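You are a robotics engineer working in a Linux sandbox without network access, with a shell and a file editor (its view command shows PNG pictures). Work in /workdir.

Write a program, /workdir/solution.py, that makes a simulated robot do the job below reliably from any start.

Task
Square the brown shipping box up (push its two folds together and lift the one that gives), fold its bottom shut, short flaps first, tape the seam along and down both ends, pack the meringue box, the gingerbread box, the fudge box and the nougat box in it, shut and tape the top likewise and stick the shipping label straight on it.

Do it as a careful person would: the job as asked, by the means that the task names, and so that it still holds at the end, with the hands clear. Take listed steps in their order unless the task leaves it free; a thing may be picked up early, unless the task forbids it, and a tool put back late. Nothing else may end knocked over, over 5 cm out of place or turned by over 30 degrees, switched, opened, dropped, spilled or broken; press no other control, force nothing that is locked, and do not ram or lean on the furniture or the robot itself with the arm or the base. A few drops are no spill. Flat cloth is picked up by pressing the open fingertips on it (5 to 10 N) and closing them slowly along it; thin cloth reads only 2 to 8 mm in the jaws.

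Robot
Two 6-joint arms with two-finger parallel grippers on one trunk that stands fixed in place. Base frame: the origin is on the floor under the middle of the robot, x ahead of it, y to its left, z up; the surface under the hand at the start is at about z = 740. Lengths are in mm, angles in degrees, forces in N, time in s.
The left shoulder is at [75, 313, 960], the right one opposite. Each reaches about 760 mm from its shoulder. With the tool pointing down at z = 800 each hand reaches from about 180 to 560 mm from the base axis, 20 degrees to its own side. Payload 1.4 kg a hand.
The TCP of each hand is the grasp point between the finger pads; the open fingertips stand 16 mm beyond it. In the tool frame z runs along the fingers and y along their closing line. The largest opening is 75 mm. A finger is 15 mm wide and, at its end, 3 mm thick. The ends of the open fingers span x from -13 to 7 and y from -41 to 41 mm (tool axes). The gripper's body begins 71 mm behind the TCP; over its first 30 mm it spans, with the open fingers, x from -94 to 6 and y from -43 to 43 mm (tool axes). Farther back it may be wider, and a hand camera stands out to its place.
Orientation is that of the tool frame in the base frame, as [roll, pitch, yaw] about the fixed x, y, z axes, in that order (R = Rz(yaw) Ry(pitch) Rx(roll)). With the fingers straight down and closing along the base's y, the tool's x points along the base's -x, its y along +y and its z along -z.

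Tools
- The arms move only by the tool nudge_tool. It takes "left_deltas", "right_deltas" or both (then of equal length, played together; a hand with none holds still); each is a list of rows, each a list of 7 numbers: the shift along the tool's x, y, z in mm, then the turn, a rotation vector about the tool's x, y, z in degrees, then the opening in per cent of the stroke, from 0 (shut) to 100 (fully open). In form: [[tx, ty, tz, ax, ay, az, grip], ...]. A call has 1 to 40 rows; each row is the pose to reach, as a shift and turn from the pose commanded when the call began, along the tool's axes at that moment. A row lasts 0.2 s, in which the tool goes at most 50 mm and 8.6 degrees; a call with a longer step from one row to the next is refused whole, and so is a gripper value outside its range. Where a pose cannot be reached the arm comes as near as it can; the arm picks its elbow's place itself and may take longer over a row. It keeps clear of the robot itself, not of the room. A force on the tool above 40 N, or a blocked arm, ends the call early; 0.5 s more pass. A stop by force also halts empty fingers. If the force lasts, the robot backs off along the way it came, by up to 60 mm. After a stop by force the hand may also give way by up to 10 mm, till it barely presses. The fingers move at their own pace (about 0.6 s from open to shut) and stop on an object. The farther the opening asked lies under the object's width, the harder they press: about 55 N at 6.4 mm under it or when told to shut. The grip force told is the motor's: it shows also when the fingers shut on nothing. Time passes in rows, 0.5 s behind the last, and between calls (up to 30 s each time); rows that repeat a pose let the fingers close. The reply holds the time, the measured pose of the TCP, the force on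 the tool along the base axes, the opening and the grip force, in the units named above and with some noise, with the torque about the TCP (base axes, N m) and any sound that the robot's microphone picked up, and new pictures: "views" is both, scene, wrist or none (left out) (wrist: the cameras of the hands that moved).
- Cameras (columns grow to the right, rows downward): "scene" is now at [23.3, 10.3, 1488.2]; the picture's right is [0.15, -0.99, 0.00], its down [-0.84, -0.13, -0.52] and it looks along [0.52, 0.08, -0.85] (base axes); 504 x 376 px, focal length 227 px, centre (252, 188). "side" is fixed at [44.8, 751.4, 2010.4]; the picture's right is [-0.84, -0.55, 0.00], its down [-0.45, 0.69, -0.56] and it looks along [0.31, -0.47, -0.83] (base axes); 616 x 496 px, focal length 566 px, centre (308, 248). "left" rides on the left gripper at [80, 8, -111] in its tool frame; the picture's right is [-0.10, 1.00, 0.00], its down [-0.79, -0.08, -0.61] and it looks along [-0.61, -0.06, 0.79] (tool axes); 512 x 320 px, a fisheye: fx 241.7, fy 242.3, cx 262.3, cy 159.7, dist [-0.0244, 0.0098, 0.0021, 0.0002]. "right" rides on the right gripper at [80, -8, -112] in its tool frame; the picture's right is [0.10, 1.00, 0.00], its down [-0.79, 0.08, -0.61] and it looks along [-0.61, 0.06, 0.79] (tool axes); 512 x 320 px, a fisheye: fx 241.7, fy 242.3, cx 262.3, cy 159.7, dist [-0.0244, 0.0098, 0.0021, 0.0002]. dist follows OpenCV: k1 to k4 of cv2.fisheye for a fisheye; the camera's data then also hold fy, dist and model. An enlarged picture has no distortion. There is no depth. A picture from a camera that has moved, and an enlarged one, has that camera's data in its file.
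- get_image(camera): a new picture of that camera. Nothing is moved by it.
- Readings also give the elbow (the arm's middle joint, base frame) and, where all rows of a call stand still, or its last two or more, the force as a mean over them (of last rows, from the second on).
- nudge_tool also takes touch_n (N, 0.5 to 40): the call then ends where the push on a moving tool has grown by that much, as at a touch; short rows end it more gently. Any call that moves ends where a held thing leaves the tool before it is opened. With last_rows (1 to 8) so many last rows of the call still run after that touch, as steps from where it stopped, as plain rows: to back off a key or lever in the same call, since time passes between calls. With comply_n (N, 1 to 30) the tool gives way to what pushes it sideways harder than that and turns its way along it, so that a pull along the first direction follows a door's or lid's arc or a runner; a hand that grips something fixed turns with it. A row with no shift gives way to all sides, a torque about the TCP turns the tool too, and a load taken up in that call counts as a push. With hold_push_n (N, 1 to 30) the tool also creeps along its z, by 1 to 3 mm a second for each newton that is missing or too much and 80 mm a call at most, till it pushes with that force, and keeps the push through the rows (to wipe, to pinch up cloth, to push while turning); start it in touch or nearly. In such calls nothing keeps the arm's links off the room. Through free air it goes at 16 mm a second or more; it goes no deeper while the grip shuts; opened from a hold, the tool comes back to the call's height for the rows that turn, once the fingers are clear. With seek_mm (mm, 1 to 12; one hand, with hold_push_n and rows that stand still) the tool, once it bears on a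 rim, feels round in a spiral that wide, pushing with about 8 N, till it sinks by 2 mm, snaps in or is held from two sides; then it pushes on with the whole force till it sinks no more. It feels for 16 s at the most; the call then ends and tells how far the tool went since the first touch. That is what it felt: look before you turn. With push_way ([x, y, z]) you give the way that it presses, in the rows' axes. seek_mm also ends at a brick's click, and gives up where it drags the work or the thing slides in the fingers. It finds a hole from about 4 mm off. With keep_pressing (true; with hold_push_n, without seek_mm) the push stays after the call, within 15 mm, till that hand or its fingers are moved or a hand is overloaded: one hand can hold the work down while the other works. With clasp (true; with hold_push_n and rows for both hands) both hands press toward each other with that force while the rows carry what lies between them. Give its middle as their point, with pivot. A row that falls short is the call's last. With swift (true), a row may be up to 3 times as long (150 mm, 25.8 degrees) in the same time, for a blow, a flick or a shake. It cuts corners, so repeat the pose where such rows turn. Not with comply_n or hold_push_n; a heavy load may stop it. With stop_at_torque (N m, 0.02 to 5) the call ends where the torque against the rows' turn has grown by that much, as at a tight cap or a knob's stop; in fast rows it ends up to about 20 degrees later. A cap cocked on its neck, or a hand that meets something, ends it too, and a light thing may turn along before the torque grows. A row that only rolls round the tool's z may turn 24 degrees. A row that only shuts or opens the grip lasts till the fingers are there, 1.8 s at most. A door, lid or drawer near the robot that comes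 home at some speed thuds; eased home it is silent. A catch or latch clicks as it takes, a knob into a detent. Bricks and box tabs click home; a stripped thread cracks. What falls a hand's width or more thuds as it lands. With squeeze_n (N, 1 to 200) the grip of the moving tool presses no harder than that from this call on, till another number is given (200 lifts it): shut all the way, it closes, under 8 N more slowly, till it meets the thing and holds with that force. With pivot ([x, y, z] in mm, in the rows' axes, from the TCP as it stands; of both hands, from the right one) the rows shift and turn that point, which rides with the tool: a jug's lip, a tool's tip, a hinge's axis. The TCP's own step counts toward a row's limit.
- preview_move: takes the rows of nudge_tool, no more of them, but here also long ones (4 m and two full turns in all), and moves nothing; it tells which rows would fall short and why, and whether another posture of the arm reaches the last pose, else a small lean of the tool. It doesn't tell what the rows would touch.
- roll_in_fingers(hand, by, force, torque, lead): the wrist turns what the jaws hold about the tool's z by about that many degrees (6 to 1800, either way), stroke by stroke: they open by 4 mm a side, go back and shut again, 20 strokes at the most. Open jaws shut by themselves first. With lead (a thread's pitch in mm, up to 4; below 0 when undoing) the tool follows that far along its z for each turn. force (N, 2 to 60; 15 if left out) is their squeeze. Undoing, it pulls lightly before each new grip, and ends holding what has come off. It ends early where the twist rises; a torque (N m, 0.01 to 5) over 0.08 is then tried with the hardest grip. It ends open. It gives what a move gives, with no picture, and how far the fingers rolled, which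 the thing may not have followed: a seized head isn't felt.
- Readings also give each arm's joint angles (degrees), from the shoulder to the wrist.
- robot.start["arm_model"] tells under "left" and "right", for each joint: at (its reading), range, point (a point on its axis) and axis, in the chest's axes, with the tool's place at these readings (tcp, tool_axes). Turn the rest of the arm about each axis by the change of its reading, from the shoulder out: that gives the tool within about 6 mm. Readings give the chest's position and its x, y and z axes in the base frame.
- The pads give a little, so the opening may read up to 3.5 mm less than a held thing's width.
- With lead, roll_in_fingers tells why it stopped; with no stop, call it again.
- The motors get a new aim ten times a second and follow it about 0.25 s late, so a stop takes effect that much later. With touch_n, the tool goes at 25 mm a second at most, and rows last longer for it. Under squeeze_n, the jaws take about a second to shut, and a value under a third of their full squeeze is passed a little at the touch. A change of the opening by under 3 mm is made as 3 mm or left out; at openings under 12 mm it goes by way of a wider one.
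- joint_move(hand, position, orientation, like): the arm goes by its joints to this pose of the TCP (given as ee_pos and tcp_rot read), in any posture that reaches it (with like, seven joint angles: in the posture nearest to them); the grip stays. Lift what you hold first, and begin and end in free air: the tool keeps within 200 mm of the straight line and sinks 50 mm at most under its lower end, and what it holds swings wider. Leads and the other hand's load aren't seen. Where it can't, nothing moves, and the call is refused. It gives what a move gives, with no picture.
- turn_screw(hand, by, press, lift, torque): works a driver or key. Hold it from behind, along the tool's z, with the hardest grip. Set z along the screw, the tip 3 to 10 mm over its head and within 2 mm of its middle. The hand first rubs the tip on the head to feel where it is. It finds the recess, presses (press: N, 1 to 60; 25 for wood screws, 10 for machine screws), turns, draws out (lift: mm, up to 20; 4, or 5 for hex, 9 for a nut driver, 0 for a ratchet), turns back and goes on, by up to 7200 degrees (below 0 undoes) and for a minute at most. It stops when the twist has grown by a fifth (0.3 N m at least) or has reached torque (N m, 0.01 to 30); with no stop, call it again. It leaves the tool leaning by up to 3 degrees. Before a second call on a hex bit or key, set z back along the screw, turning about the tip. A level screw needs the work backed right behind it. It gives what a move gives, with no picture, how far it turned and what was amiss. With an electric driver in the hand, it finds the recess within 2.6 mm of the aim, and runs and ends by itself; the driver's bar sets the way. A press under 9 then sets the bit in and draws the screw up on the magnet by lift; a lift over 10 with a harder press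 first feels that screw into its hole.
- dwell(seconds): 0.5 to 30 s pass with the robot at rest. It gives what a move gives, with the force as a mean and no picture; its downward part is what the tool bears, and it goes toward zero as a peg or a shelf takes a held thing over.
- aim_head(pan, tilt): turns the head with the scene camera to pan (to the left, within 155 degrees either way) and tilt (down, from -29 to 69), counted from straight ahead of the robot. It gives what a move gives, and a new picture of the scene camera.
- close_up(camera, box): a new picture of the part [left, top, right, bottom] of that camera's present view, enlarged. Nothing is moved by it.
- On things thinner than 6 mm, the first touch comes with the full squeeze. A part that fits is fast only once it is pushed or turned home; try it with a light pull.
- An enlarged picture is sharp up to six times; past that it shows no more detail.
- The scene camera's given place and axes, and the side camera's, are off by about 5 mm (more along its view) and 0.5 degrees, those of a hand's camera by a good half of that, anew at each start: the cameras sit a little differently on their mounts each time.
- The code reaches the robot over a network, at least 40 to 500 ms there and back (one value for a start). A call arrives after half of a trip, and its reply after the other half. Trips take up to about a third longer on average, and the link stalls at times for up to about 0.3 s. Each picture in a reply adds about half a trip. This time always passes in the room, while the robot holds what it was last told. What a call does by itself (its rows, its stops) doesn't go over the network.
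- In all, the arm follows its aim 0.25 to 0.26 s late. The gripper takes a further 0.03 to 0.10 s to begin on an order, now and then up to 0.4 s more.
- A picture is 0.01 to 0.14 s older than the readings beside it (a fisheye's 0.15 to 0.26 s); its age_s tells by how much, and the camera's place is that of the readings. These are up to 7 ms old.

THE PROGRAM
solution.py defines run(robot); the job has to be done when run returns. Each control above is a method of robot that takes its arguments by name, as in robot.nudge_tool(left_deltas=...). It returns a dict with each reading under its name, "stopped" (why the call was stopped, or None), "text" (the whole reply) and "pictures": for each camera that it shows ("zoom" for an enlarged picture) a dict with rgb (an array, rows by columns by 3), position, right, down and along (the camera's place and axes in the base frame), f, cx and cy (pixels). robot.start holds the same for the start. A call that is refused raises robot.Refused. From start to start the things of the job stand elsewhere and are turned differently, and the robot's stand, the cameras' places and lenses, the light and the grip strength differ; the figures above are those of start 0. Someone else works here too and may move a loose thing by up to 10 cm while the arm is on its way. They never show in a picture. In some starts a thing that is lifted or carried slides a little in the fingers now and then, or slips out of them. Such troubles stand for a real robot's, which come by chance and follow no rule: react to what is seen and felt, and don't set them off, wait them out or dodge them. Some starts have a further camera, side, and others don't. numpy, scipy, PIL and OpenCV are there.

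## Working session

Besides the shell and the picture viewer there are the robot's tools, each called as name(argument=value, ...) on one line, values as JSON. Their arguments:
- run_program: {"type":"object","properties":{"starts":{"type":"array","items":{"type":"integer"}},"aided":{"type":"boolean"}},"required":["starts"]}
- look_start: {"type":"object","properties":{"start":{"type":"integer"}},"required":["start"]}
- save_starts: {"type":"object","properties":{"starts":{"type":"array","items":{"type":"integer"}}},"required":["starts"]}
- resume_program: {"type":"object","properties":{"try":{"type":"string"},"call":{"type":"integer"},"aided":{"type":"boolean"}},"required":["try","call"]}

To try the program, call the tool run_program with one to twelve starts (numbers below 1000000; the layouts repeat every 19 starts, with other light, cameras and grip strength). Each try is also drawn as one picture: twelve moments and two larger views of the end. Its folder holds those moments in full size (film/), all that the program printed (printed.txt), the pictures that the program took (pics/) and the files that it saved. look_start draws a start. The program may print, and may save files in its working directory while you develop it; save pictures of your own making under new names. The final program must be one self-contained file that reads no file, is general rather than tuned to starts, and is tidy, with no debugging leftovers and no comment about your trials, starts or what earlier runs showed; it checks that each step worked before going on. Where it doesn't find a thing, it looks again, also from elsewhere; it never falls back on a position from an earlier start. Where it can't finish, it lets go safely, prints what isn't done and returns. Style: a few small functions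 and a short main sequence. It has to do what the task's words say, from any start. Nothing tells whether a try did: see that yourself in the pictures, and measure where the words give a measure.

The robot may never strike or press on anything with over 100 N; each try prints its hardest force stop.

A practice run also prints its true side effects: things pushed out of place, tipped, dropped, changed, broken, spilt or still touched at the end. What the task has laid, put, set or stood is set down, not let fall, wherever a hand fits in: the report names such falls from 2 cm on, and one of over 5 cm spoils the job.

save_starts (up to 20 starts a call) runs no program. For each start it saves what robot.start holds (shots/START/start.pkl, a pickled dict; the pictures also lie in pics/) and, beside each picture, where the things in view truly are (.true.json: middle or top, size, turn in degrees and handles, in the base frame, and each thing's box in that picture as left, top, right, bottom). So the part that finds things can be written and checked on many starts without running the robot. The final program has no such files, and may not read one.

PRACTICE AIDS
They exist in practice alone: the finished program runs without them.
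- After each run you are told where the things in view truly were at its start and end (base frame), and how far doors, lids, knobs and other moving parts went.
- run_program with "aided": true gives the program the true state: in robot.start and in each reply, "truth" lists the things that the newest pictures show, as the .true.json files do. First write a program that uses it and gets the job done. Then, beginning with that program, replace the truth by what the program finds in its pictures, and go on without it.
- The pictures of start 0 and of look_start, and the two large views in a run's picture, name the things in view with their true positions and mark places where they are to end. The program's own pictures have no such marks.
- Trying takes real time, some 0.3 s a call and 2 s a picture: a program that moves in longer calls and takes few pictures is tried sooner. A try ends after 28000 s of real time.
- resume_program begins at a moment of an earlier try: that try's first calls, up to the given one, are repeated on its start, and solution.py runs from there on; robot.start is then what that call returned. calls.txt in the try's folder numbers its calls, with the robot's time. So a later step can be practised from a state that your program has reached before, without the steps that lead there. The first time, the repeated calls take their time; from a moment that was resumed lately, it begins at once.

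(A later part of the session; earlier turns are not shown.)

```bash
cd /workdir; cat src/f_clasp.py; echo ------------; diff src/f_clasp.py src_098/f_clasp.py; cat mk.sh; cat exp/dev.py; cat exp/cl.py
```

```text
# ---------------------------------------------------------------- turning the box

CLASP = {"left": (-8, 78, 0, 28), "right": (0, 78, 0, -28)}   # how the shut tips meet the long walls
SQUEEZE = 7


def clasping(T, gap=0):
    """The hands on the long walls, on the y axis of the frame T."""
    return {side: T @ turn(X, -90 * way) @ hand((0, 0, SHORT + CARD + 1 + gap), *CLASP[side]) for side, way in WAYS.items()}


def upend(rig, hold, landing):
    """Clasp the box off its middle and lift it, so that it swings round under the tips; land it over its lowest edge.

    hold and landing are frames midway between the tips.
    """
    def carry(T, force, speed, height=None):
        T = T if height is None else shift(z=TABLE + height - T[2, 3]) @ T
        rig.move(clasping(T), speed, {side: -way * force * T[:3, 1] for side, way in WAYS.items()})

    rig.grip(dict.fromkeys(HANDS, 0))
    rig.travel({side: shift(z=70) @ T for side, T in clasping(hold, 35).items()})
    confirm(rig, BOX)
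    rig.move(clasping(hold, 16), 100)
    rig.settle(*HANDS)
    carry(hold, 0, 40)
    carry(hold, SQUEEZE, 40)
    dev(rig, "clasp")
    above = landing @ shift(-75)
    carry(between(hold, above, 0.3), SQUEEZE, 40, 142)
    dev(rig, "lift!")
    carry(between(hold, above, 0.6), SQUEEZE, 25, 179)
    rig.rest(1)
    dev(rig, "hangs")
    carry(above, SQUEEZE - 1, 40, 179)
    dev(rig, "turned!")
    carry(between(above, landing, 0.2), SQUEEZE - 1, 30, 164)
    carry(landing, SQUEEZE - 1, 30, 139)
    dev(rig, "lower")
    carry(shift(z=-6) @ landing, 5, 30)
    dev(rig, "down")
    carry(shift(z=-3) @ landing, 0, 60)
    rig.move({side: [T, shift(z=70) @ clasping(landing, 40)[side]] for side, T in clasping(landing, 20).items()}, 80)


def turn_over(rig):
    """Turn the box end over end, from its open flaps onto its taped bottom."""
    if search(rig, {OPEN: standing(SHUT, OPEN), SHUT: standing(OPEN, SHUT)})[0] == OPEN:
        seat, _ = find_box(rig, OPEN, SHUT)
        spot, across = station(rig, TAPING[0] - 25, TAPING[1], LID), turn(Z, -90)
        upend(rig, seat @ across @ shift(-25, 0, -37), spot @ across @ shift(25, 0, 39))
        rig.remember(BOX, spot @ shift(y=-25), standing(OPEN, SHUT), [box_room()])
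        rig.park()
    find_box(rig, SHUT, OPEN)
------------
4,5c4,5
< CLASP = {"left": (-8, 78, 0, 28), "right": (0, 78, 0, -28)}   # how the shut tips meet the long walls
< SQUEEZE = 7
---
> def upend(rig, hold, half, landing, sweep, roll):
>     """Clasp the box between shut tips off its middle and lift it, so that it swings round under them.
7,16c7,8
< 
< def clasping(T, gap=0):
<     """The hands on the long walls, on the y axis of the frame T."""
<     return {side: T @ turn(X, -90 * way) @ hand((0, 0, SHORT + CARD + 1 + gap), *CLASP[side]) for side, way in WAYS.items()}
< 
< 
< def upend(rig, hold, landing):
<     """Clasp the box off its middle and lift it, so that it swings round under the tips; land it over its lowest edge.
< 
<     hold and landing are frames midway between the tips.
---
>     hold and landing are frames midway between the tips, which are half apart from them along y;
>     sweep is how far the box's corners lie from there, and roll how far it rolls on over the edge that lands first.
18c10,14
<     def carry(T, force, speed, height=None):
---
>     def tips(T, tilt, gap=0):
>         return {side: T @ shift(y=way * (half + CARD + 2 + gap)) @ turn(Y, tilt) @ hand((0, 0, 0), -45 * way, 0)
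>                 for side, way in WAYS.items()}
> 
>     def carry(T, tilt, force, speed, height=None):
20c16
<         rig.move(clasping(T), speed, {side: -way * force * T[:3, 1] for side, way in WAYS.items()})
---
>         rig.move(tips(T, tilt), speed, {side: -way * force * T[:3, 1] for side, way in WAYS.items()})
21a18,19
>     first = easiest((45, 55, 35, 65), lambda tilt: max(
>         rig.trouble(side, [T], rig.around(BOX), 0) for side, T in tips(hold, tilt, 20).items()))
23c21
<     rig.travel({side: shift(z=70) @ T for side, T in clasping(hold, 35).items()})
---
>     rig.travel({side: shift(z=70) @ T for side, T in tips(hold, first, 35).items()})
25c23
<     rig.move(clasping(hold, 16), 100)
---
>     rig.move(tips(hold, first, 20), 100)
27,28c25,26
<     carry(hold, 0, 40)
<     carry(hold, SQUEEZE, 40)
---
>     carry(hold, first, 0, 40)
>     carry(hold, first, 7, 40)
30,31c28,29
<     above = landing @ shift(-75)
<     carry(between(hold, above, 0.3), SQUEEZE, 40, 142)
---
>     above = landing @ shift(-roll)
>     carry(between(hold, above, 0.3), 45, 7, 40, sweep - 25)
33,36c31,33
<     carry(between(hold, above, 0.6), SQUEEZE, 25, 179)
<     rig.rest(1)
<     dev(rig, "hangs")
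<     carry(above, SQUEEZE - 1, 40, 179)
---
>     carry(between(hold, above, 0.6), 45, 7, 25, sweep + 12)
>     rig.rest(2)
>     carry(above, 72, 6, 40, sweep + 12)
38,39c35,36
<     carry(between(above, landing, 0.2), SQUEEZE - 1, 30, 164)
<     carry(landing, SQUEEZE - 1, 30, 139)
---
>     carry(between(above, landing, 0.2), 72, 6, 30, sweep - 3)
>     carry(landing, 72, 6, 30, sweep - 3 - roll / 3)
41c38
<     carry(shift(z=-6) @ landing, 5, 30)
---
>     carry(shift(z=-6) @ landing, 72, 5, 30)
43,44c40,42
<     carry(shift(z=-3) @ landing, 0, 60)
<     rig.move({side: [T, shift(z=70) @ clasping(landing, 40)[side]] for side, T in clasping(landing, 20).items()}, 80)
---
>     carry(shift(z=-3) @ landing, 72, 0, 60)
>     rig.move(tips(landing, 72, 25), 60)
>     rig.move({side: shift(z=70) @ T for side, T in tips(landing, 60, 60).items()})
49,54c47,51
<     if search(rig, {OPEN: standing(SHUT, OPEN), SHUT: standing(OPEN, SHUT)})[0] == OPEN:
<         seat, _ = find_box(rig, OPEN, SHUT)
<         spot, across = station(rig, TAPING[0] - 25, TAPING[1], LID), turn(Z, -90)
<         upend(rig, seat @ across @ shift(-25, 0, -37), spot @ across @ shift(25, 0, 39))
<         rig.remember(BOX, spot @ shift(y=-25), standing(OPEN, SHUT), [box_room()])
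<         rig.park()
---
>     seat, _ = find_box(rig, OPEN, SHUT)
>     spot, across = station(rig, TAPING[0] - 25, TAPING[1], LID), turn(Z, -90)
>     upend(rig, seat @ across @ shift(-25, 0, -37), SHORT, spot @ across @ shift(25, 0, 39), 167, 75)
>     rig.remember(BOX, spot @ shift(y=-25), standing(OPEN, SHUT), [box_room()])
>     rig.park()
#!/bin/bash
# [MIN=minutes] mk.sh ['python lines'] : dev build
cd /workdir; cat src/[a-y]_*.py exp/dev.py > solution.py; echo "DEADLINE=$(( $(date +%s) + 60*${MIN:-600} ))" >> solution.py; echo "$1" >> solution.py; python3 -m py_compile solution.py

# ---- dev helpers
import pickle,os,time as _time
np.set_printoptions(precision=1,suppress=True,linewidth=200)
LOG=open('log.txt','w');ALL=set();CUR=[''];NOPIC=[False]
def log(*a): print(*a,file=LOG,flush=True)
def things(r): return {t['name'].replace('brown shipping box','').strip():t for t in r.get('truth',[])}
class Counted:
    def __init__(s,robot,n=0): s._r,s.n,s.start,s.Refused=robot,n,robot.start,robot.Refused
    def __getattr__(s,k):
        f=getattr(s._r,k)
        def g(**a):
            s.n+=1;r=f(**a)
            for l in r['text'].splitlines():
                if 'heard' in l and 'rip' not in l: log('  #%d'%s.n,l)
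            return r
        return g
def dev(g,tag,P=None,rad=240):
    if NOPIC[0] or not('!' in tag or CUR[0] in ALL): return
    if BOX not in g.places: return
    if P is None: P=g.places[BOX][:3,3]*(1,1,0)+(0,0,850)
    if isinstance(P,str): r={};im=g.look(g.pose(P)[:3,3],45 if rad==240 else rad,P)['rgb'][:,:,::-1].copy()
    else:
        p=g.side or g.camera;P=np.array(P,float);size=np.array(p['rgb'].shape[1::-1])
        half=np.minimum(size/size[1]*rad*scale(p,P),size/2).astype(int);m=np.clip(project(p,P),half,size-half).astype(int)
        r=g.robot.close_up(camera='side' if g.side else 'scene',box=np.r_[m-half,m+half].tolist());im=r['pictures']['zoom']['rgb'][:,:,::-1].copy()
    os.makedirs('s',exist_ok=True)
    cv2.putText(im,'%d %s'%(g.robot.n,tag),(4,22),0,.7,(0,255,255),2);cv2.imwrite('s/%04d.png'%g.robot.n,im)
    t=things(r)
    if g.arms['right'].thing==GUN:
        log('   gun',(g.pose('right')@inv(g.arms['right'].grasp))[:3,3],at(g.pose('right'),g.arms['right'].point),'box',g.places[BOX][:3,3],[{a:b for a,b in v.items() if a in('centre','top','handles','yaw','tilt')} for k,v in t.items() if 'gun' in k])
    if CUR[0]=='turn_over': log('   box',[(k,{a:b for a,b in v.items() if a in('centre','top','yaw','tilt')}) for k,v in t.items() if k in('','inside')],'mid',(g.pose('left')+g.pose('right'))[:3,3]/2)
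    log('#%d'%g.robot.n,tag,'|',' '.join(f"{''.join(w[0] for w in k.split())}={v['now']:.0f}" for k,v in sorted(t.items()) if 'now' in v and abs(v['now'])>1.6),'| in',t.get('inside',{}).get('top'),t.get('inside',{}).get('yaw'),'| tips',g.pose('left')[:3,3],g.pose('right')[:3,3],'| F',np.round(g.last['left_force']).astype(int),np.round(g.last['right_force']).astype(int))
def save(g,name):
    os.makedirs('ck',exist_ok=True)
    pickle.dump(({n:(dict((k,tuple(s)) for k,s in v.items()) if n=='shapes' else v) for n,v in vars(g).items() if n not in('robot','arms')},{h:vars(a) for h,a in g.arms.items()},g.robot.n),open(f'ck/{name}.pkl','wb'))
def load(robot,path):
    G,A,n=pickle.load(open(path,'rb'))
    g=Rig.__new__(Rig);vars(g).update(G);g.robot=Counted(robot,n);g.arms={};g.shapes={k:Shape(*s) for k,s in g.shapes.items()}
    for h in A: g.arms[h]=Arm.__new__(Arm);vars(g.arms[h]).update(A[h])
    return g
UN=[0]
def unreach(*a):
    UN[0]+=1
    if UN[0]<4 or UN[0]%20==0: log('UNREACH',UN[0],*a)
_attempt,_Rig,_steps=attempt,Rig.__init__,list(STEPS)
def attempt(g,step,*a):
    i=next((i for i,s in enumerate(_steps) if s[1:]==(step,*a) and i>getattr(g,'done',-1)),None);CUR[0]=step.__name__;UN[0]=0
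    if i is not None: save(g,'%02d'%i)
    log('==',i,step.__name__,'call',g.robot.n,'t=%.0f'%g.last['time'],_time.strftime('%H:%M'),'cpu %.0f'%_time.process_time())
    if i is not None and _time.time()>DEADLINE: log('DEADLINE');raise SystemExit
    r=_attempt(g,step,*a)
    if r: log('GAVE UP')
    if i is not None: g.done=i
    if i==len(_steps)-1 and not r: log('ALL DONE t=%.0f'%g.last['time'],_time.strftime('%H:%M'))
    return r
NO=int(os.getcwd().split('start')[-1].split('_')[0]) if 'start' in os.getcwd() else -1
_calibrate=calibrate
def calibrate(g,side):
    f='/workdir/cache/%d_%s.npy'%(NO,side)
    if os.path.exists(f): g.arms[side].error=np.load(f);return
    _calibrate(g,side);np.save(f,g.arms[side].error)
for _i in (1,2): _steps[_i]=(_steps[_i][0],calibrate,_steps[_i][2])
_withdraw=Rig.withdraw
def withdraw(g): dev(g,'miss!');_withdraw(g)
Rig.withdraw=withdraw
_run=run
def run(robot):
    global STEPS
    if RESUME and robot.start['time']>1:
        R=RESUME[NO] if isinstance(RESUME,dict) else RESUME
        g=load(robot,'/workdir/runs/%s/ck/%02d.pkl'%R);STEPS=_steps[R[1]:LAST+1];Rig.__init__=lambda s,r:vars(s).update(vars(g))
    else:
        STEPS=_steps[:LAST+1];robot=Counted(robot)
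        if NO in EXP: STEPS=_steps[:EXP[NO][0]]+[('exp',*EXP[NO][1:])]
        def init(s,r): _Rig(s,r);s.side=r.start['pictures'].get('side')
        Rig.__init__=init
    _run(robot)
RESUME,LAST,EXP=None,99,{}
def tries(n):
    global TRIES
    TRIES=n
def boxframe(rig):
    r=rig.robot.close_up(camera='scene',box=[150,70,350,280]);t=things(r)
    return t
def rel(rig,tag):
    t=boxframe(rig)
    try:
        y=level(t['inside']['yaw']+90);top=np.array(t['inside']['top'])
        C=[np.array(v['centre']) for k,v in t.items() if k in('','back wall')]
        k0=[k for k in t if k in('','back wall')][0]
        c=C[0]+(82 if k0=='' else -82)*y;c=c+y*((top-c)@y)
        B=aim(c,top-c,np.cross(y,top-c))
        log(tag,'box',c,'tilt %.0f'%np.degrees(np.arctan2(B[:3,2]@np.cross(y,Z),B[2,2])),t['inside']['yaw'],'L',at(inv(B),rig.pose('left')[:3,3]),'R',at(inv(B),rig.pose('right')[:3,3]),'z',rig.pose('left')[2,3].round(),rig.pose('right')[2,3].round(),[np.round(rig.last[h+'_force']) for h in HANDS])
    except Exception as e: log(tag,'no truth',list(t),e)
def cl(rig):
    seat,_=find_box(rig,OPEN,SHUT)
    def carry(T,force,speed=30): rig.move(clasping(T),speed,{side:-way*force*T[:3,1] for side,way in WAYS.items()})
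    hold=seat@turn(Z,-90)
    rig.grip(dict.fromkeys(HANDS,0))
    rig.travel({side:shift(z=70)@T for side,T in clasping(hold,35).items()})
    rig.move(clasping(hold,10),100);rig.settle(*HANDS);rel(rig,'free')
    carry(hold,0);rel(rig,'zero');carry(hold,7);rel(rig,'mid')
    carry(hold@shift(z=30),7);rel(rig,'up');rig.rest(3);rel(rig,'rest')
    carry(hold@shift(-30,0,30),7);rel(rig,'back');carry(hold@shift(0,0,30),7);carry(hold,7);rel(rig,'down');carry(hold,0)
    hold=hold@shift(-25,0,-22)
    rig.move(clasping(hold@shift(25,0,22),10),60);rig.move(clasping(hold,10),60);rig.settle(*HANDS);carry(hold,0);carry(hold,7);rel(rig,'off')
    for z in (15,30,45,60,75,90):
        carry(hold@shift(z=z),7);rel(rig,'z%d'%z)
    rig.rest(2);rel(rig,'rest')
def cl2(rig):
    seat,_=find_box(rig,OPEN,SHUT)
    def carry(T,force,speed=30): rig.move(clasping(T),speed,{side:-way*force*T[:3,1] for side,way in WAYS.items()})
    hold=seat@turn(Z,-90);first=True
    for op,N,l,r in ((0,7,(-35,90,0,45),(35,90,0,-45)),(0,7,(15,59,0,15),(-30,59,0,-15)),(0,7,(0,68,0,22),(-15,68,0,-22)),(0,13,(-8,78,0,28),(0,78,0,-28)),(14,7,(-8,78,0,28),(0,78,0,-28))):
        CLASP.update(left=l,right=r);log('try',op,N,l,r,[round(rig.arms[h].strain(T)) for h,T in clasping(hold).items()])
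        rig.grip(dict.fromkeys(HANDS,op))
        if first: rig.travel({side:shift(z=70)@T for side,T in clasping(hold,35).items()});first=False
        rig.move(clasping(hold,16),100);rig.settle(*HANDS)
        carry(hold,0);carry(hold,N)
        carry(hold@shift(z=22),N);rig.rest(1);rel(rig,'up')
        carry(hold,N);carry(hold,0,60);rig.move(clasping(hold,16),100)
```

```bash
cd /workdir; sed -n 236,290p src/c_robot.py; cat src/d_b_box.py src/m_main.py
```

```text
    def goal(self, side):
        return self.arms[side].pose(self.arms[side].goal)

    def opening(self, side):
        return self.last[side + "_opening"]

    def anchor(self, side):
        """Tell the arm to stay where it is, so that its command is known; close to the robot's body that has to wait."""
        arm = self.arms[side]
        arm.lead, arm.bias, arm.push, arm.borne, arm.adrift = np.zeros(6), np.zeros(6), FREE, 0, False
        arm.told = arm.goal = arm.read
        T = arm.chain(arm.told)[0]
        angles = Rotation.from_matrix(T[:3, :3]).as_euler("xyz", degrees=True)
        try:
            self.note(self.robot.joint_move(hand=side, position=T[:3, 3].tolist(), orientation=angles.tolist()))
        except self.robot.Refused:
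            log("anchor refused")
            arm.adrift = True

    def take_up(self):
        """Tell the arms in two goes to bear what they now hold: a sudden change would pass for a blocked arm."""
        arms = {side: arm for side, arm in self.arms.items() if abs(arm.weight - arm.borne) > 0.1}
        for share in (0.5, 1) if arms else ():
            for arm in arms.values():
                arm.borne += share * (arm.weight - arm.borne)
            self.play({side: [arm.command(arm.goal)] for side, arm in arms.items()})

    def play(self, commands, **options):
        """Send equally long lists of joint commands as rows, split where a step is too long."""
        rows = {side: [] for side in commands}
        for step in zip(*commands.values()):
            ends = {side: ((rows[side] or [self.arms[side].told])[-1], q) for side, q in zip(commands, step)}
            size = max(np.max(np.array(apart(*map(self.arms[side].pose, pair))) / (46, 7.8))
                       for side, pair in ends.items())
            for side, (a, b) in ends.items():
                rows[side] += list(np.linspace(a, b, int(size) + 2)[1:])
        for first in range(0, len(rows[side]), 40):
            deltas = {}
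            for side in rows:
                arm, part = self.arms[side], rows[side][first:first + 40]
                base = inv(arm.chain(arm.told)[0])
                deltas[side + "_deltas"] = [[*D[:3, 3].tolist(), *rotvec(D).tolist(), arm.grip]
                                            for D in (base @ arm.chain(q)[0] for q in part)]
                arm.told = part[-1]
            reply = self.note(self.robot.nudge_tool(**deltas, **options))
            if reply["stopped"] or "short" in reply["text"]:
                log("STOP", reply["stopped"], [line for line in reply["text"].splitlines() if "short" in line], [(self.arms[h].goal, self.arms[h].told - self.arms[h].read, reply[h + "_force"]) for h in rows])
                for side in rows:
                    self.arms[side].margin += 4 * (self.arms[side].leeway(self.arms[side].read) < 30)
                    self.anchor(side)
                raise Miss(reply["stopped"] or "an arm can't get there")

    def move(self, paths, speed=150, push=None):
        """Take the hands through their lists of poses, straight from one to the next, at speed mm/s.


# ---------------------------------------------------------------- the box

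# The box's frame: x along the seam, y across it, z out of the end that is worked on.
LONG, SHORT, DEEP, FLAP, CARD = 110.0, 80.0, 50.5, 80.5, 4.0
LID = DEEP + CARD / 2                                 # how far a shut end lies from the middle


def walls(skew=90):
    """The frames of front, right, back and left wall (y inward), with their half widths."""
    lean = SHORT * np.array([cos(skew), sin(skew), 0])
    return [(frame(-lean), LONG), (shift(LONG) @ turn(Z, skew), SHORT),
            (frame(lean) @ turn(Z, 180), LONG), (shift(-LONG) @ turn(Z, 180 + skew), SHORT)]


def flap_frame(wall, fold, end=1, skew=90):
    """The frame at a flap's crease: z toward its free edge, y out of its inner face."""
    W, _ = walls(skew)[wall]
    return W @ turn(Y, 90 - 90 * end) @ shift(0, -CARD / 2, DEEP - CARD * (wall % 2)) @ turn(X, -fold)


def flap_block(wall, fold, end=1, skew=90):
    half = walls()[wall][1] - CARD
    return block(flap_frame(wall, fold, end, skew), (-half, -CARD / 2, 0), (half, CARD / 2, FLAP))


def box_blocks(near=(0,) * 4, far=(0,) * 4, skew=90):
    """The box's panels, with the flaps of its two ends folded by these angles."""
    panels = [block(W, (-half, -CARD, -DEEP + CARD * (i % 2)), (half, 0, DEEP - CARD * (i % 2)))
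              for i, (W, half) in enumerate(walls(skew))]
    return panels + [flap_block(i, folds[i], end, skew) for end, folds in ((1, near), (-1, far)) for i in range(4)]


# A bench frame lies on the table under the lying box: x away from the robot, y toward the left fold.
# A seat is a level frame at the standing box's middle: y along the seam, x away from the robot.
FOLD, SLOT, BRIM = LONG + SHORT, LONG - SHORT, DEEP + FLAP
STANDING, FOLDING, TAPING = aim((0, 0, 0), Z, -Y), (405, 15), (442, 67)
# How the four flaps of an end may stand.
OPEN, TUCKED, HALF, CREASED, SHUT = (0,) * 4, (0, 81, 0, 81), (0, 86, 48, 86), (44, 88, 52, 88), (90,) * 4
LOPSIDED = (0, 81, 0, 0), (0, 0, 0, 81)


def box_shape(T, level, upper=OPEN, lower=OPEN, skew=90):
    """The box as a shape; its patches are the panels that have the colour of card, which its floor hasn't."""
    solids = placed(T, box_blocks(upper, lower, skew))
    return Shape(block_edges(solids), solids, solids[:8] if lower == SHUT else solids, level)


def lying(skew):
    return box_shape(aim((0, SHORT * (1 - cos(skew)), CARD + SHORT * sin(skew)), -X, -Y), 0, skew=skew)


def standing(upper, lower, skew=90):
    return box_shape(STANDING, LID if lower == SHUT else BRIM, upper, lower, skew)


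def silhouette(picture, blocks):
    """Where blocks show in a picture, at a quarter of its size."""
    mask = np.zeros(np.array(picture["rgb"].shape[:2]) // 4, np.float32)
    for T, half in blocks:
        corners = np.clip(project(picture, at(T, CORNERS * half)), -5000, 5000) - 1.5
        cv2.fillConvexPoly(mask, cv2.convexHull(corners.astype(np.int32)), 1, shift=2)
    return mask


def floor(picture):
    """A block that covers what shows in front of the table's edge."""
    like = (np.abs(tints(picture, GRID[100:-100:5, :110]) - table_tint(picture)) < (0.06, 0.06, 0.25)).all(2).mean(0)
    return block(np.eye(4), (100, -900, TABLE - 1), (GRID[0, np.argmax(like > 0.3), 0] + 6, 900, TABLE))


def card_map(rig, picture):
    """At a quarter of a picture's size: 1 where it shows card, -1 where it doesn't, 0 where that can't be told."""
    seen = 1 - silhouette(picture, rig.blocks() + [floor(rig.camera)])
    light = np.log(cv2.resize(picture["rgb"], seen.shape[::-1], interpolation=cv2.INTER_AREA) + np.float32(1))
    table = table_tint(rig.camera)
    warmth, shade = light[..., 0] - light[..., 2] - table[0] + table[1], np.maximum(table[2] - light.mean(2) - 0.35, 0)
    return np.float32(np.clip((warmth + 0.22 * shade - 0.08) / 0.025, -1, 1) * (warmth < 0.3) * seen)


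def cover_card(picture, card, shape, T):
    """Slide a shape over the table to where it covers most card and least else; returns that amount and its pose."""
    for reach in (45, 10):
        mask, middle = silhouette(picture, placed(T, shape.patches)), T[:3, 3]
        _, cover, _, step = cv2.minMaxLoc(cv2.matchTemplate(np.pad(card, reach), mask, cv2.TM_CCORR))
        pixels = (project(picture, middle + np.array([X, Y])) - project(picture, middle)).T
        T = shift(*np.linalg.solve(pixels, 4 * (np.array(step) - reach))) @ T
    return cover, T


def search(rig, shapes):
    """Look for the box near its last place, then all over the table.

    Returns the key of the shape that it has, its pose and the edges of the picture that shows it.
    """
    place = rig.places.get(BOX, shift(400, 0, TABLE))
    for radius, turns in ((215, 2), (420, 6), (215, 1)):
        picture = rig.look((*place[:2, 3], TABLE + 70), radius)
        edges, card, found = Edges(picture), card_map(rig, picture), []
        for key, shape in shapes.items():
            guesses = (shift(z=TABLE + shape.level - place[2, 3]) @ place @ turn(Z, 8 * i) for i in range(-turns, turns + 1))
            T = max((cover_card(picture, card, shape, T) for T in guesses), key=lambda cover: cover[0])[1]
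            T, fit = locate(edges, shape.lines, T, (12, 12, 0, 0, 0, 10), shape.solids, rig.blocks())
            covered = card * silhouette(picture, placed(T, shape.patches))
            found.append((covered.sum(), covered.sum() / (np.abs(covered).sum() + 1), fit, key, T))
        most = max(1, *(cover for cover, *_ in found))
        _, pure, fit, key, T = max(found, key=lambda f: f[0] / most + f[2])
        log("search", key, T[:3, 3], round(heading(T[:3, 0]), 1), round(fit, 2), round(pure, 2), " ".join("%s:%.2f" % (f[3], f[0] / most + f[2]) for f in sorted(found, key=lambda f: -f[0] / most - f[2])[:3]))
        if radius < 300 and fit > 0.28 and pure > 0.5 and np.linalg.norm((T - place)[:2, 3]) < 70:
            return key, T, edges
        place = T
    raise Miss("the box can't be made out")


def find_lying(rig, skews):
    """The bench frame of the lying box, and which of these angles its walls make."""
    skew, bench, _ = search(rig, {skew: lying(skew) for skew in skews})
    return rig.remember(BOX, bench, lying(skew)), skew


def flap_angle(rig, edges, seat, wall, upper, lower):
    """How far one of the upper flaps is folded."""
    def seen(angle):
        solids = placed(seat @ STANDING, box_blocks(upper[:wall] + (angle,) + upper[wall + 1:], lower))
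        lines, blocks = block_edges(solids[4 + wall:5 + wall]), solids + rig.blocks()
        return shown(edges, lines[4:], blocks) * (0.3 + shown(edges, lines[0:3:2], blocks))

    return max((angle for angle in range(-12, 94, 3) if abs(angle - upper[wall]) < 46), key=seen)


def find_box(rig, lower, *uppers):
    """The seat of the standing box whose upper flaps stand about as in one of these ways, and their true angles."""
    upper, guess, edges = search(rig, {upper: standing(upper, lower) for upper in uppers})
    loose = {SHUT: (), HALF: (0, 2), CREASED: (0, 2)}.get(upper, range(4))
    upper = tuple(flap_angle(rig, edges, guess, wall, upper, lower) if wall in loose else upper[wall] for wall in range(4))
    shapes = [standing(upper, lower, skew) for skew in (90, 86, 94, 98)]
    seat, fit, shape = max(((*locate(edges, shape.lines, guess, (6, 6, 0, 0, 0, 5), shape.solids, rig.blocks()), shape)
                            for shape in shapes), key=lambda found: found[1])
    log("flaps", upper, seat[:3, 3], round(heading(seat[:3, 0]), 1), round(fit, 2))
    return rig.remember(BOX, seat, shape, [box_room(upper)]), upper


def box_room(upper=OPEN):
    top = DEEP + CARD + FLAP * cos(min(upper))
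    return block(np.eye(4), (-SHORT - CARD, -LONG - CARD, -BRIM), (SHORT + CARD, LONG + CARD, top))


def station(rig, x, yaw, height):
    """The seat at this distance, turn and height that leaves the box room to turn among the other things."""
    def crowded(y):
        return max(25 - clearance(np.array([(422, y, TABLE + 20, 150)]), rig.around(BOX)), 0)

    return shift(x, easiest((-5, 5, -15, 15, -25, 25, -35, 35, -45), crowded), TABLE + height) @ turn(Z, yaw)

# ---------------------------------------------------------------- the job

def look_round(rig):
    """Park the arms, learn the head's height over the table from the flat box, and find the things."""
    for side in HANDS:
        rig.anchor(side)
    rig.swing(dict.fromkeys(HANDS, PARKED))
    rig.camera = rig.note(rig.robot.aim_head(pan=0, tilt=55))["pictures"]["scene"]
    bench, _ = find_lying(rig, (3,))
    shape = lying(2)
    seen, _ = locate(Edges(rig.look(bench[:3, 3], 165)), shape.lines, bench, (12, 12, 18, 1, 1, 1), shape.solids, rig.blocks())
    rig.camera_error = shift(z=TABLE - seen[2, 3]) @ rig.camera_error
    log("camera z", TABLE - seen[2, 3])
    pictures = survey(rig)
    for name in SHAPES:
        if not pick_out(rig, name, pictures):
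            find(rig, name)


def closing(end, lower):
    return [(f"fold the {end}'s short flaps", fold_short, lower), (f"fold the {end}'s long flaps", fold_long, lower),
            (f"tape the {end}", tape, lower), ("put the tape gun back", put_gun)]


STEPS = [("find the things", look_round), *((f"calibrate the {side} arm", calibrate, side) for side in HANDS),
         ("square the box up", square_up), ("stand it bottom up", stand_up), *closing("bottom", OPEN),
         ("turn the box over", turn_over), *((f"pack the {name}", pack, name) for name in SWEETS),
         *closing("top", SHUT), ("stick the label on", stick_label)]


TRIES = 4


def attempt(rig, step, *arguments):
    """Try a step up to four times, with the hands drawn back in between; returns what went wrong last, if it failed."""
    for _ in range(TRIES):
        try:
            step(rig, *arguments)
            return None
        except (Miss, rig.robot.Refused) as miss:
            log("MISS", step.__name__, miss)
            trouble = str(miss)
        if step is not Rig.withdraw:
            attempt(rig, Rig.withdraw)
    return trouble


def run(robot):
    rig = Rig(robot)
    for i, (name, step, *arguments) in enumerate(STEPS):
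        trouble = attempt(rig, step, *arguments)
        if trouble:
            if GUN in (arm.thing for arm in rig.arms.values()):
                attempt(rig, put_gun)
            print(f"Stopped, because {trouble}. Not done:", "; ".join(name for name, *_ in STEPS[i:]))
            return
```

```bash
cd /workdir; cat src/e_square.py src/g_flaps.py
```

```text
# ---------------------------------------------------------------- squaring up

SKEWS = (3, 90, 20, 50, 84, 96, 72, 61, 40, 30, 11)
LEDGE = 60.0     # where along the near edge the lower long flap is pinned


def pin(bench, out, z, roll, lean):
    """The left hand's shut tips, nearly upright, with their flush side so far from the upper short flap's near edge."""
    return bench @ hand((CARD - BRIM - 5.5 - out, LEDGE, z), 0, 76 - 0.3 * (155 - roll), roll, -lean)


def fork(bench, skew, along, pitch, lean):
    """The right hand with the right fold between its open fingers."""
    fold = np.array([along, -SLOT - 2 * SHORT * cos(skew), 2 * SHORT * sin(skew) + 2 * CARD])
    behind = np.interp(skew, (3, 90, 120, 150), (2, 3, 11, 24))
    return bench @ hand(fold - (0, behind, 14), pitch=pitch, lean=lean) @ shift(y=7.5 / sin(lean))


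def pin_trouble(rig, bench, way):
    return rig.trouble("left", [pin(bench, 14, 5, *way), pin(bench, -20, 12, *way)], rig.around(BOX), 0)


def fork_trouble(rig, bench, stages, way=(-15, 80, 20)):
    forks = [fork(bench @ shift(y=y), skew, *way) for y, skew in stages]
    return rig.trouble("right", forks, rig.around(BOX), 15 / sin(way[2]))


def forking(rig, bench, stages, alongs):
    """Where along the fold and how steeply the right hand best forks it; the fingers are set for that."""
    ways = [(along, pitch, lean) for lean in (24, 16) for pitch in (85, 78, 70, 92, 62, 54) for along in alongs]
    way = easiest(ways, lambda way: fork_trouble(rig, bench, stages, way))
    rig.grip({"left": 0, "right": 15 / sin(way[2])})
    return way


def slide_flat(rig, bench, spot):
    """Press on the flat box with both hands, and slide it to a spot."""
    def pressers(T, z=0, way=None):
        along, pitch = way or pressing
        return {side: T @ hand((along, 90 * sign, 12.5 + z), 0, pitch, lean=-12 * sign) for side, sign in WAYS.items()}

    pressing = easiest([(along, pitch) for along in (0, 35, -35, 70, 105) for pitch in (75, 84, 66)], lambda way: max(
        rig.trouble(side, [T], rig.around(BOX), 0) for P in (bench, spot) for z in (0, 80) for side, T in pressers(P, z, way).items()))
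    rig.grip(dict.fromkeys(HANDS, 0))
    rig.travel(pressers(bench, 80))
    rig.move(pressers(bench, 15))
    confirm(rig, BOX)
    heights = rig.touch(pressers(bench))
    starts, ends = ({side: shift(z=heights[side]) @ T for side, T in pressers(P).items()} for P in (bench, spot))
    rig.move(starts, 30, dict.fromkeys(HANDS, -7 * Z))
    for side in HANDS:
        rig.arms[side].trim = 2.8 * unit((ends[side] - starts[side])[:3, 3])
    rig.reach(ends, dict.fromkeys(HANDS, -7 * Z), within=5)
    dev(rig, "slid!")
    rig.ease({side: [rig.pose(side), shift(z=80) @ rig.pose(side)] for side in HANDS})
    rig.remember(BOX, spot, lying(3))
    rig.park()


def make_room(rig, bench):
    """Get the flat box to where both hands can get at it, unless it lies so; returns its bench frame."""
    def gap(spot, *but):
        return clearance(carried(spot, rim), [(T, half + 200 * Z) for T, half in rig.around(BOX, *but)])

    def crowding(spot, *but):
        gaps = [min(gap(between(bench, spot, t), *but), 12) for t in (0, 0.3, 0.6, 1)]
        return gaps[0] - min(gaps)

    def trouble(spot):
        forks = min(fork_trouble(rig, spot, [(-14, 2), (-142, 138)], (along, 78, 24)) for along in (-30, 25))
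        stop = min(rig.trouble("left", [spot @ hand((along, FOLD + 24, 0), 0, 78)], rig.around(BOX), 0) for along in (-15, -38))
        pins = min(pin_trouble(rig, spot, (roll, 0)) for roll in (155, 145))
        log("terms", *map(round, (pins, forks, stop, crowding(spot, *SWEETS), crowding(spot)))) if spot is shown_spot else None
        too_far = max(carried(spot, rim)[:, 0].max() - max(carried(bench, rim)[:, 0].max(), 590), 0)
        return 1.5 * pins + forks + stop + too_far + 1.5 * crowding(spot, *SWEETS) + 0.3 * crowding(spot)

    shown_spot = None
    rim = np.pad(dotted(oblong(BRIM, FOLD), 20)[0], ((0, 0), (0, 1)))
    spots = [shift(x, bench[1, 3] + y, TABLE) @ turn(Z, yaw) for x in range(425, 490, 15)
             for y in range(-60, 61, 12) for yaw in (-16, -8, 0, 8)]
    spot = easiest(sorted(spots, key=lambda spot: np.dot(apart(spot, shift(455, bench[1, 3] / 2, TABLE)), (1, 3))), trouble)
    shown_spot = spot
    for bearable in (5, 10, 16):
        log("room", spot[:2, 3], heading(spot[:3, 0]), round(trouble(bench)), round(trouble(spot)))
        if trouble(bench) < trouble(spot) + bearable and abs(heading(bench[:3, 0])) < 22:
            break
        slide_flat(rig, bench, spot)
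        bench, _ = find_lying(rig, (3,))
        for name in SWEETS:
            if gap(bench, *set(SHAPES) - {name}) < 5:
                find(rig, name)
    return bench


def pin_ledge(rig, bench, way, top):
    """From the top of the flat box, bring the left tips round onto the lower flap where it juts out."""
    def note(tag):
        log(tag, at(inv(bench), rig.pose("left")[:3, 3]) - (CARD - BRIM - 5.5, LEDGE, top))

    rig.ease({"left": [pin(bench, -18, top + 9, *way), pin(bench, 12, top + 9, *way), pin(bench, 12, top - 7, *way)]}, 40)
    rig.settle("left")
    note("outside")
    for out in (3, -8):
        rig.move({"left": pin(bench, out, top - 7, *way)}, 25)
        rig.settle("left")
        note("at")
    rig.touch({"left": pin(bench, -12, top - 8, *way)})
    note("landed")
    rig.bear({"left": rig.pose("left")}, {"left": 2 * bench[:3, 0] - 19 * Z})
    note("bearing")


def prise(rig, bench):
    """Take the folds off their dead centre: hold the lower layer down, push the right fold in and lift it."""
    pinning = easiest([(roll, lean) for roll in (155, 150, 145, 140) for lean in (0, 8)], lambda way: pin_trouble(rig, bench, way))
    way, inward = forking(rig, bench, [(-10, 2), (0, 42)], (-30, 0, 25)), bench[:3, :3] @ (-1.5, 6, 0)
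    landing = {"left": pin(bench, -20, 12.5, *pinning), "right": fork(bench @ shift(y=-10), 2, *way)}
    rig.travel({side: shift(z=100) @ T for side, T in landing.items()})
    rig.move({side: shift(z=22) @ T for side, T in landing.items()})
    confirm(rig, BOX)
    rig.settle(*HANDS)
    heights = rig.touch(landing)
    pin_ledge(rig, bench, pinning, 12.5 + heights["left"])
    level = shift(z=heights["right"]) @ bench
    dev(rig, "apart", "right")
    for down in (-0.5, 3):
        level = rig.bear({"right": fork(level, 2, *way)}, {"right": inward - down * Z})["right"] @ level
        dev(rig, "wedged", "right")
        check((inv(bench) @ level)[1, 3] < 17, "the box slides from under the left hand")
    for skew, speed in ((7, 15), (15, 30), (25, 50), (34, 50), (42, 50)):
        rig.move({"right": fork(level, skew, *way)}, speed, {"right": inward})
        dev(rig, "up%d" % skew, "right")
    rig.rest(6)
    dev(rig, "held!")
    rig.move({"right": [fork(level, skew, *way) for skew in (32, 19)]}, 60, {"right": inward / 4})
    off = fork(level @ shift(y=-8), 16, *way)
    rig.ease({"left": [rig.goal("left"), shift(z=100) @ rig.goal("left") @ shift(z=-20)], "right": [off, shift(z=100) @ off]}, 80)
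    rig.park()


def erect(rig, bench, first):
    """Push the folds together, lift the right one and take it past square, since the card springs back."""
    def slide(skew):
        return np.interp(skew, (max(first, 55), 100), (0, 2 * SHORT * (cos(first) - cos(85))))

    def stop(skew, way=None):
        along, pitch = way or stopping
        tip = (along, FOLD + 2 - slide(skew), np.interp(skew, (55, 70), (0, 22)))
        return levels["left"] @ hand(tip, pitch=pitch, lean=-np.interp(skew, (55, 85, 115), (0, 33, 53)))

    def lifter(skew):
        return fork(levels["right"] @ shift(y=-slide(skew)), skew, *way)

    left, levels = bench[:3, 1], dict.fromkeys(HANDS, bench)
    ways = [(along, pitch) for pitch in (85, 78, 70, 92, 62, 54) for along in (-15, 10, -38, 35)]
    stopping = easiest(ways, lambda way: rig.trouble(
        "left", [frame(12 * left) @ stop(first, way), stop(55, way), stop(115, way)], rig.around(BOX), 0))
    way = forking(rig, bench, [(-9, first), (-slide(90), 90), (-slide(138), 138)], (-15, 10, -38, 35))
    beside = {"left": frame(12 * left) @ stop(first), "right": frame(-9 * left) @ lifter(first)}
    rig.travel({side: shift(z=100) @ T for side, T in beside.items()})
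    rig.move({side: shift(z=22) @ T for side, T in beside.items()})
    confirm(rig, BOX)
    rig.settle(*HANDS)
    rig.move({"right": shift(z=-3) @ beside["right"]}, 40)
    if first < 55:
        levels["left"] = shift(z=rig.touch({"left": beside["left"]})["left"]) @ bench
        rig.move({"left": stop(first)}, 30)
    slips = rig.bear({"left": stop(first), "right": shift(z=-3) @ lifter(first)},
                     {"left": -4 * left - 5 * Z * (first < 55), "right": 4 * left})
    levels = {side: frame(left * (slips[side][:3, 3] @ left)) @ levels[side] for side in HANDS}
    dev(rig, "squeeze")
    for skew in (skew for skew in (12, 25, 40, 55, 70, 85, 100, 115) if skew > first + 4):
        ahead, down = np.interp(skew, (100, 115), (4, 3)), np.interp(skew, (12, 70, 100, 115), (0, 2, 4, 6))
        rig.move({"left": stop(skew), "right": lifter(skew)}, 60,
                 {"left": -ahead * left - 5 * Z * (skew <= 55), "right": ahead * left - down * Z})
        dev(rig, "th%d" % skew)
        if skew == 55:
            check(find_lying(rig, (55, 45, 17))[1] > 17, "the folds don't give")
    rig.move({"right": lifter(115)}, push={"right": left - 7 * Z})
    rig.ease({"left": [stop(115) @ shift(z=-10), shift(z=20) @ stop(115) @ shift(z=-60)]}, 100)
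    rig.remember(BOX, bench @ shift(y=-slide(115)), lying(115))
    rig.park("left")
    for skew, down in ((125, 5), (140, 3)):
        rig.move({"right": lifter(skew)}, 60, {"right": 0.5 * left - down * Z})
    rig.rest(22)
    dev(rig, "held!")
    rig.ease({"right": [lifter(125), lifter(110), lifter(95), frame(40 * Z - 40 * left) @ lifter(90)]})
    rig.remember(BOX, rig.places[BOX], lying(90))
    rig.park()


def square_up(rig):
    bench, skew = find_lying(rig, SKEWS)
    if skew < 10:
        prise(rig, make_room(rig, bench))
        bench, skew = find_lying(rig, (17, 3, 7, 12, 23, 30))
        check(skew > 5, "the folds stay flat")
    if skew < 80:
        erect(rig, bench, skew)
        check(find_lying(rig, SKEWS)[1] > 80, "the box doesn't stay square")

# ---------------------------------------------------------------- the flaps

# Pinches of a long flap: its wall, how far left of its middle, and how steep.
FAR, NEAR, UPRIGHT, HOIST = (2, 84, 22), (0, 84, 22), (0, 25, 62), (2, 25, 62)


def pinching(seat, pinch, angle=0, out=0, above=0):
    """The left hand on a long flap that is folded by this angle."""
    wall, along, pitch = pinch
    return seat @ STANDING @ flap_frame(wall, angle) @ hand(((wall - 1) * (along + out), 0, 52 + above), 90 * wall, pitch)


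def shut_on_flap(rig):
    rig.grip({"left": 0})
    dev(rig, "pinch %.1f" % rig.opening("left"))
    check(1.2 < rig.opening("left") < 7, "the fingers missed the flap")


def take_flap(rig, seat, pinch, angle):
    rig.grip({"left": 36})
    rig.travel({"left": pinching(seat, pinch, angle, 15, 55)})
    rig.settle("left")
    rig.move({"left": pinching(seat, pinch, angle)}, 50)
    rig.settle("left")
    shut_on_flap(rig)


def bend(rig, seat, pinch, first):
    """Roll a pinched long flap in as far as the arm allows, and wait for its crease to set; returns that angle."""
    angle = next((a for a in range(78, 54, -4) if rig.arms["left"].strain(pinching(seat, pinch, a)) < 9), 54)
    rig.move({"left": [pinching(seat, pinch, a) for a in np.linspace(first, angle, 6)]}, 60, {"left": -5 * Z})
    rig.reach({"left": pinching(seat, pinch, angle)}, {"left": -8 * Z}, most=3)
    rig.rest(6)
    dev(rig, "bent! %d" % angle)
    return angle


def leave_flap(rig, seat, pinch, angle):
    rig.ease({"left": pinching(seat, pinch, angle)})
    rig.grip({"left": 26})
    clear = shift(z=12 + 0.6 * angle) @ pinching(seat, pinch, angle / 2, 22 + 30 * (pinch == HOIST), 30)
    rig.move({"left": [pinching(seat, pinch, angle, 20, 24), clear]}, 100)


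def drag(rig, seat, spot, pinch, angle):
    """Drag the box to a spot by its pinched flap, and let go."""
    rig.ease({"left": [shift(z=8) @ pinching(between(seat, spot, t), pinch, angle) for t in np.linspace(0, 1, 5)]}, 50)
    rig.reach({"left": pinching(spot, pinch, angle)}, most=4)
    dev(rig, "moved!")
    leave_flap(rig, spot, pinch, angle)
    rig.remember(BOX, spot, rig.shapes[BOX], [box_room()])
    rig.park()


def stand_up(rig):
    """Tip the squared box up by its upper long flap, and stand it on its other end."""
    def tipped(angle):
        upper_wall = shift(0, SHORT - 2 * SHORT * cos(skew), 2 * SHORT * sin(skew) + CARD)
        return bench @ turn(Y, angle, BRIM * X) @ upper_wall @ shift(z=-SHORT) @ turn(Y, -90)

    def forked(angle, above=0):
        return frame(pinching(tipped(angle), HOIST, 0, 0, above)[:3, 3], pinching(tipped(30), HOIST)[:3, :3])

    def hanging(t):
        seat, angle = between(tipped(30), spot, t), 30 + 60 * t
        seat[2, 3] = TABLE + (SHORT + CARD) * cos(angle) + BRIM * sin(angle) + 18
        return seat

    skew, bench, _ = search(rig, {0: standing(OPEN, OPEN), **{skew: lying(skew) for skew in (90, 84, 96)}})
    if skew:
        rig.remember(BOX, bench, lying(skew))
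        spot = station(rig, *FOLDING, BRIM)
        rig.grip({"left": 50})
        rig.travel({"left": shift(z=50) @ forked(0, 65)})
        confirm(rig, BOX)
        rig.move({"left": forked(0, 55)}, 100)
        rig.settle("left")
        rig.move({"left": [forked(angle) for angle in (0, 10, 20, 30)]}, 60)
        rig.settle("left")
        dev(rig, "tipped")
        shut_on_flap(rig)
        rig.move({"left": [pinching(hanging(t), HOIST) for t in np.linspace(0, 1, 7)]}, 70, {"left": 1.5 * Z})
        dev(rig, "hangs!")
        drag(rig, spot, spot, HOIST, 0)
    find_box(rig, OPEN, OPEN)


def bring_box(rig, place, lower, *uppers):
    """Find the box, and drag it to a station unless it is there; returns its seat and its flaps' angles."""
    for _ in range(3):
        seat, upper = find_box(rig, lower, *uppers)
        spot, angle = station(rig, *place, seat[2, 3] - TABLE), upper[0]
        if angle > 75 or (np.abs((spot - seat)[:2, 3]) < (18, 28)).all() and apart(seat, spot)[1] < 7:
            return seat, upper
        pinch = NEAR if angle > 25 else UPRIGHT
        take_flap(rig, seat, pinch, angle)
        drag(rig, seat, spot, pinch, angle)
    raise Miss("the box can't be brought to its place")


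def fold_short(rig, lower):
    """Fold both short flaps together, so that their pushes cancel, and hold them far in till the creases set."""
    def hands(angle, gap=0):
        return {side: seat @ hand(at(STANDING @ flap_frame(wall, angle), (0, -CARD - gap, 58)) - 8 * X, 0, pitch, lean=lean)
                for side, wall, pitch, lean in (("left", 3, 67, -26), ("right", 1, 60, 26))}

    seat, upper = bring_box(rig, FOLDING, lower, OPEN, TUCKED, *LOPSIDED)
    first = max(min(upper[1::2]), 0)
    rig.grip(dict.fromkeys(HANDS, 0))
    rig.travel({side: shift(z=55) @ T for side, T in hands(first, 18).items()})
    confirm(rig, BOX)
    rig.move(hands(first, 18), 100)
    rig.settle(*HANDS)
    rig.move(hands(first), 40)
    angles = [first] + [a for a in (10, 20, 30, 45, 60, 75, 90, 105, 120, 132, 136) if a > first]
    for before, angle in zip(angles, angles[1:]):
        swivels = {side: turn(way * seat[:3, 0], angle - before) for side, way in WAYS.items()}
        rig.move(hands(angle), 40, {side: at(swivels[side], rig.arms[side].firmer(9)) for side in HANDS})
        if angle in (30, 90, 120): dev(rig, "f%d" % angle)
    rig.rest(15)
    dev(rig, "held!")
    rig.ease(hands(96), 40)
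    rig.move({side: frame(way * 60 * seat[:3, 1] + 130 * Z) @ rig.goal(side) for side, way in WAYS.items()})
    rig.park()
    check(min(find_box(rig, lower, OPEN, TUCKED, *LOPSIDED)[1][1::2]) > 68, "the short flaps don't stay in")


def crease_far(rig, seat, angle):
    """Crease the far long flap, while the right hand keeps the short flaps from jamming it."""
    holder = seat @ hand((-22, 0, DEEP - 4), 0, 60)
    rig.travel({"right": shift(z=25) @ holder @ shift(z=-100)})
    confirm(rig, BOX)
    rig.move({"right": shift(z=10) @ holder @ shift(z=-40)})
    rig.settle("right")
    rig.reach({"right": holder})
    take_flap(rig, seat, FAR, angle)
    angle = bend(rig, seat, FAR, angle)
    rig.ease({"right": shift(z=45) @ holder @ shift(z=-60)}, 120)
    rig.move({"left": pinching(seat, FAR, 0.6 * angle)}, 40, {"left": FREE})
    leave_flap(rig, seat, FAR, 0.6 * angle)
    rig.park()


def crease_near(rig, seat, upper):
    """Crease the near long flap, while the right hand keeps the far one flat; then drag the box to where it is taped."""
    def presser(angle, gap=0, way=None):
        along, toward, pitch = way or pressing
        return seat @ hand(at(STANDING @ flap_frame(2, angle), (along, -CARD - gap, 62)), toward, pitch)

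    ways = [(along, toward, pitch) for along in (-10, -25) for toward in (0, 12) for pitch in (63, 59)]
    pressing = easiest(ways, lambda way: rig.arms["right"].strain(shift(z=25) @ presser(upper[2], 0, way)))
    take_flap(rig, seat, NEAR, upper[0])
    rig.travel({"right": shift(z=25) @ presser(upper[2])})
    rig.settle("right")
    rig.move({"right": presser(upper[2])}, 40)
    for angle in np.linspace(upper[2], 90, 6):
        inward = min((90 - angle) / 2, 20)
        rig.reach({"right": presser(angle)}, {"right": -8 * (cos(inward) * Z + sin(inward) * seat[:3, 0])}, most=3, within=6)
        dev(rig, "press %d" % angle)
    rig.reach({"right": presser(90)}, {"right": -11 * Z})
    dev(rig, "flat!")
    if apart(rig.pose("right"), presser(90))[0] > 22:
        log("presser off")
    angle = bend(rig, seat, NEAR, upper[0])
    rig.move({"right": presser(90)}, 40, {"right": -5 * Z})
    rig.ease({"right": [presser(70), presser(52, 5), presser(52, 5) @ shift(z=-80)]})
    dev(rig, "rightoff")
    rig.rest(2)
    drag(rig, seat, station(rig, *TAPING, seat[2, 3] - TABLE), NEAR, 0.6 * angle)


def fold_long(rig, lower):
    seat, upper = bring_box(rig, FOLDING, lower, TUCKED, HALF, CREASED)
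    rig.grip({"right": 75})
    if upper[2] < 28:
        crease_far(rig, seat, upper[2])
        seat, upper = bring_box(rig, FOLDING, lower, TUCKED, HALF)
        check(upper[2] > 28, "the far long flap doesn't stay in")
    crease_near(rig, seat, upper)
    check(min(find_box(rig, lower, HALF, CREASED)[1]) > 28, "the near long flap doesn't stay in")
```

```bash
cd /workdir; cat runs/104_start2*/log.txt | tail -30
```

```text
== 9 cl2 call 549 t=1153 20:39 cpu 0
search (90, 90, 90, 90) [441.4  -5.7 871. ] 66.8 0.46 0.9 (90, 90, 90, 90):1.46
flaps (90, 90, 90, 90) [441.3  -5.7 871. ] 66.8 0.46
try 0 7 (-35, 90, 0, 45) (35, 90, 0, -45) [0, 0]
up box [441.4  -1.7 890. ] tilt 1 -23.0 L [  0.7  75.7 -10.9] R [ -0.5 -85.9   4.6] z 879.0 895.0 [array([ 2.,  4., -6.]), array([-2., -8., -6.])]
try 0 7 (15, 59, 0, 15) (-30, 59, 0, -15) [0, 0]
up box [444.7  -2.9 872. ] tilt 0 -22.0 L [-2.6 79.3 11.5] R [ -1.2 -89.   20.2] z 884.0 892.0 [array([ 1.,  5., -5.]), array([-2., -8., -6.])]
try 0 7 (0, 68, 0, 22) (-15, 68, 0, -22) [0, 0]
up box [445.6  -5.2 872. ] tilt -1 -22.0 L [-5.9 78.6 11.3] R [ -1.7 -87.7  20.2] z 883.0 892.0 [array([ 2.,  6., -5.]), array([-3., -6., -6.])]
try 0 13 (-8, 78, 0, 28) (0, 78, 0, -28) [0, 0]
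up box [456.2  15.9 933. ] tilt -1 -17.0 L [-14.4  48.9 -69.5] R [  2.1 -98.5  -4.6] z 863.0 928.0 [array([ 0.,  8., -9.]), array([ -3., -10.,  -3.])]
try 14 7 (-8, 78, 0, 28) (0, 78, 0, -28) [0, 0]
up box [442.2   4.9 900. ] tilt -0 -19.0 L [  2.6  74.  -31.7] R [  3.1 -93.6   0.1] z 868.0 900.0 [array([ 1.,  7., -6.]), array([-3., -6., -5.])]
```

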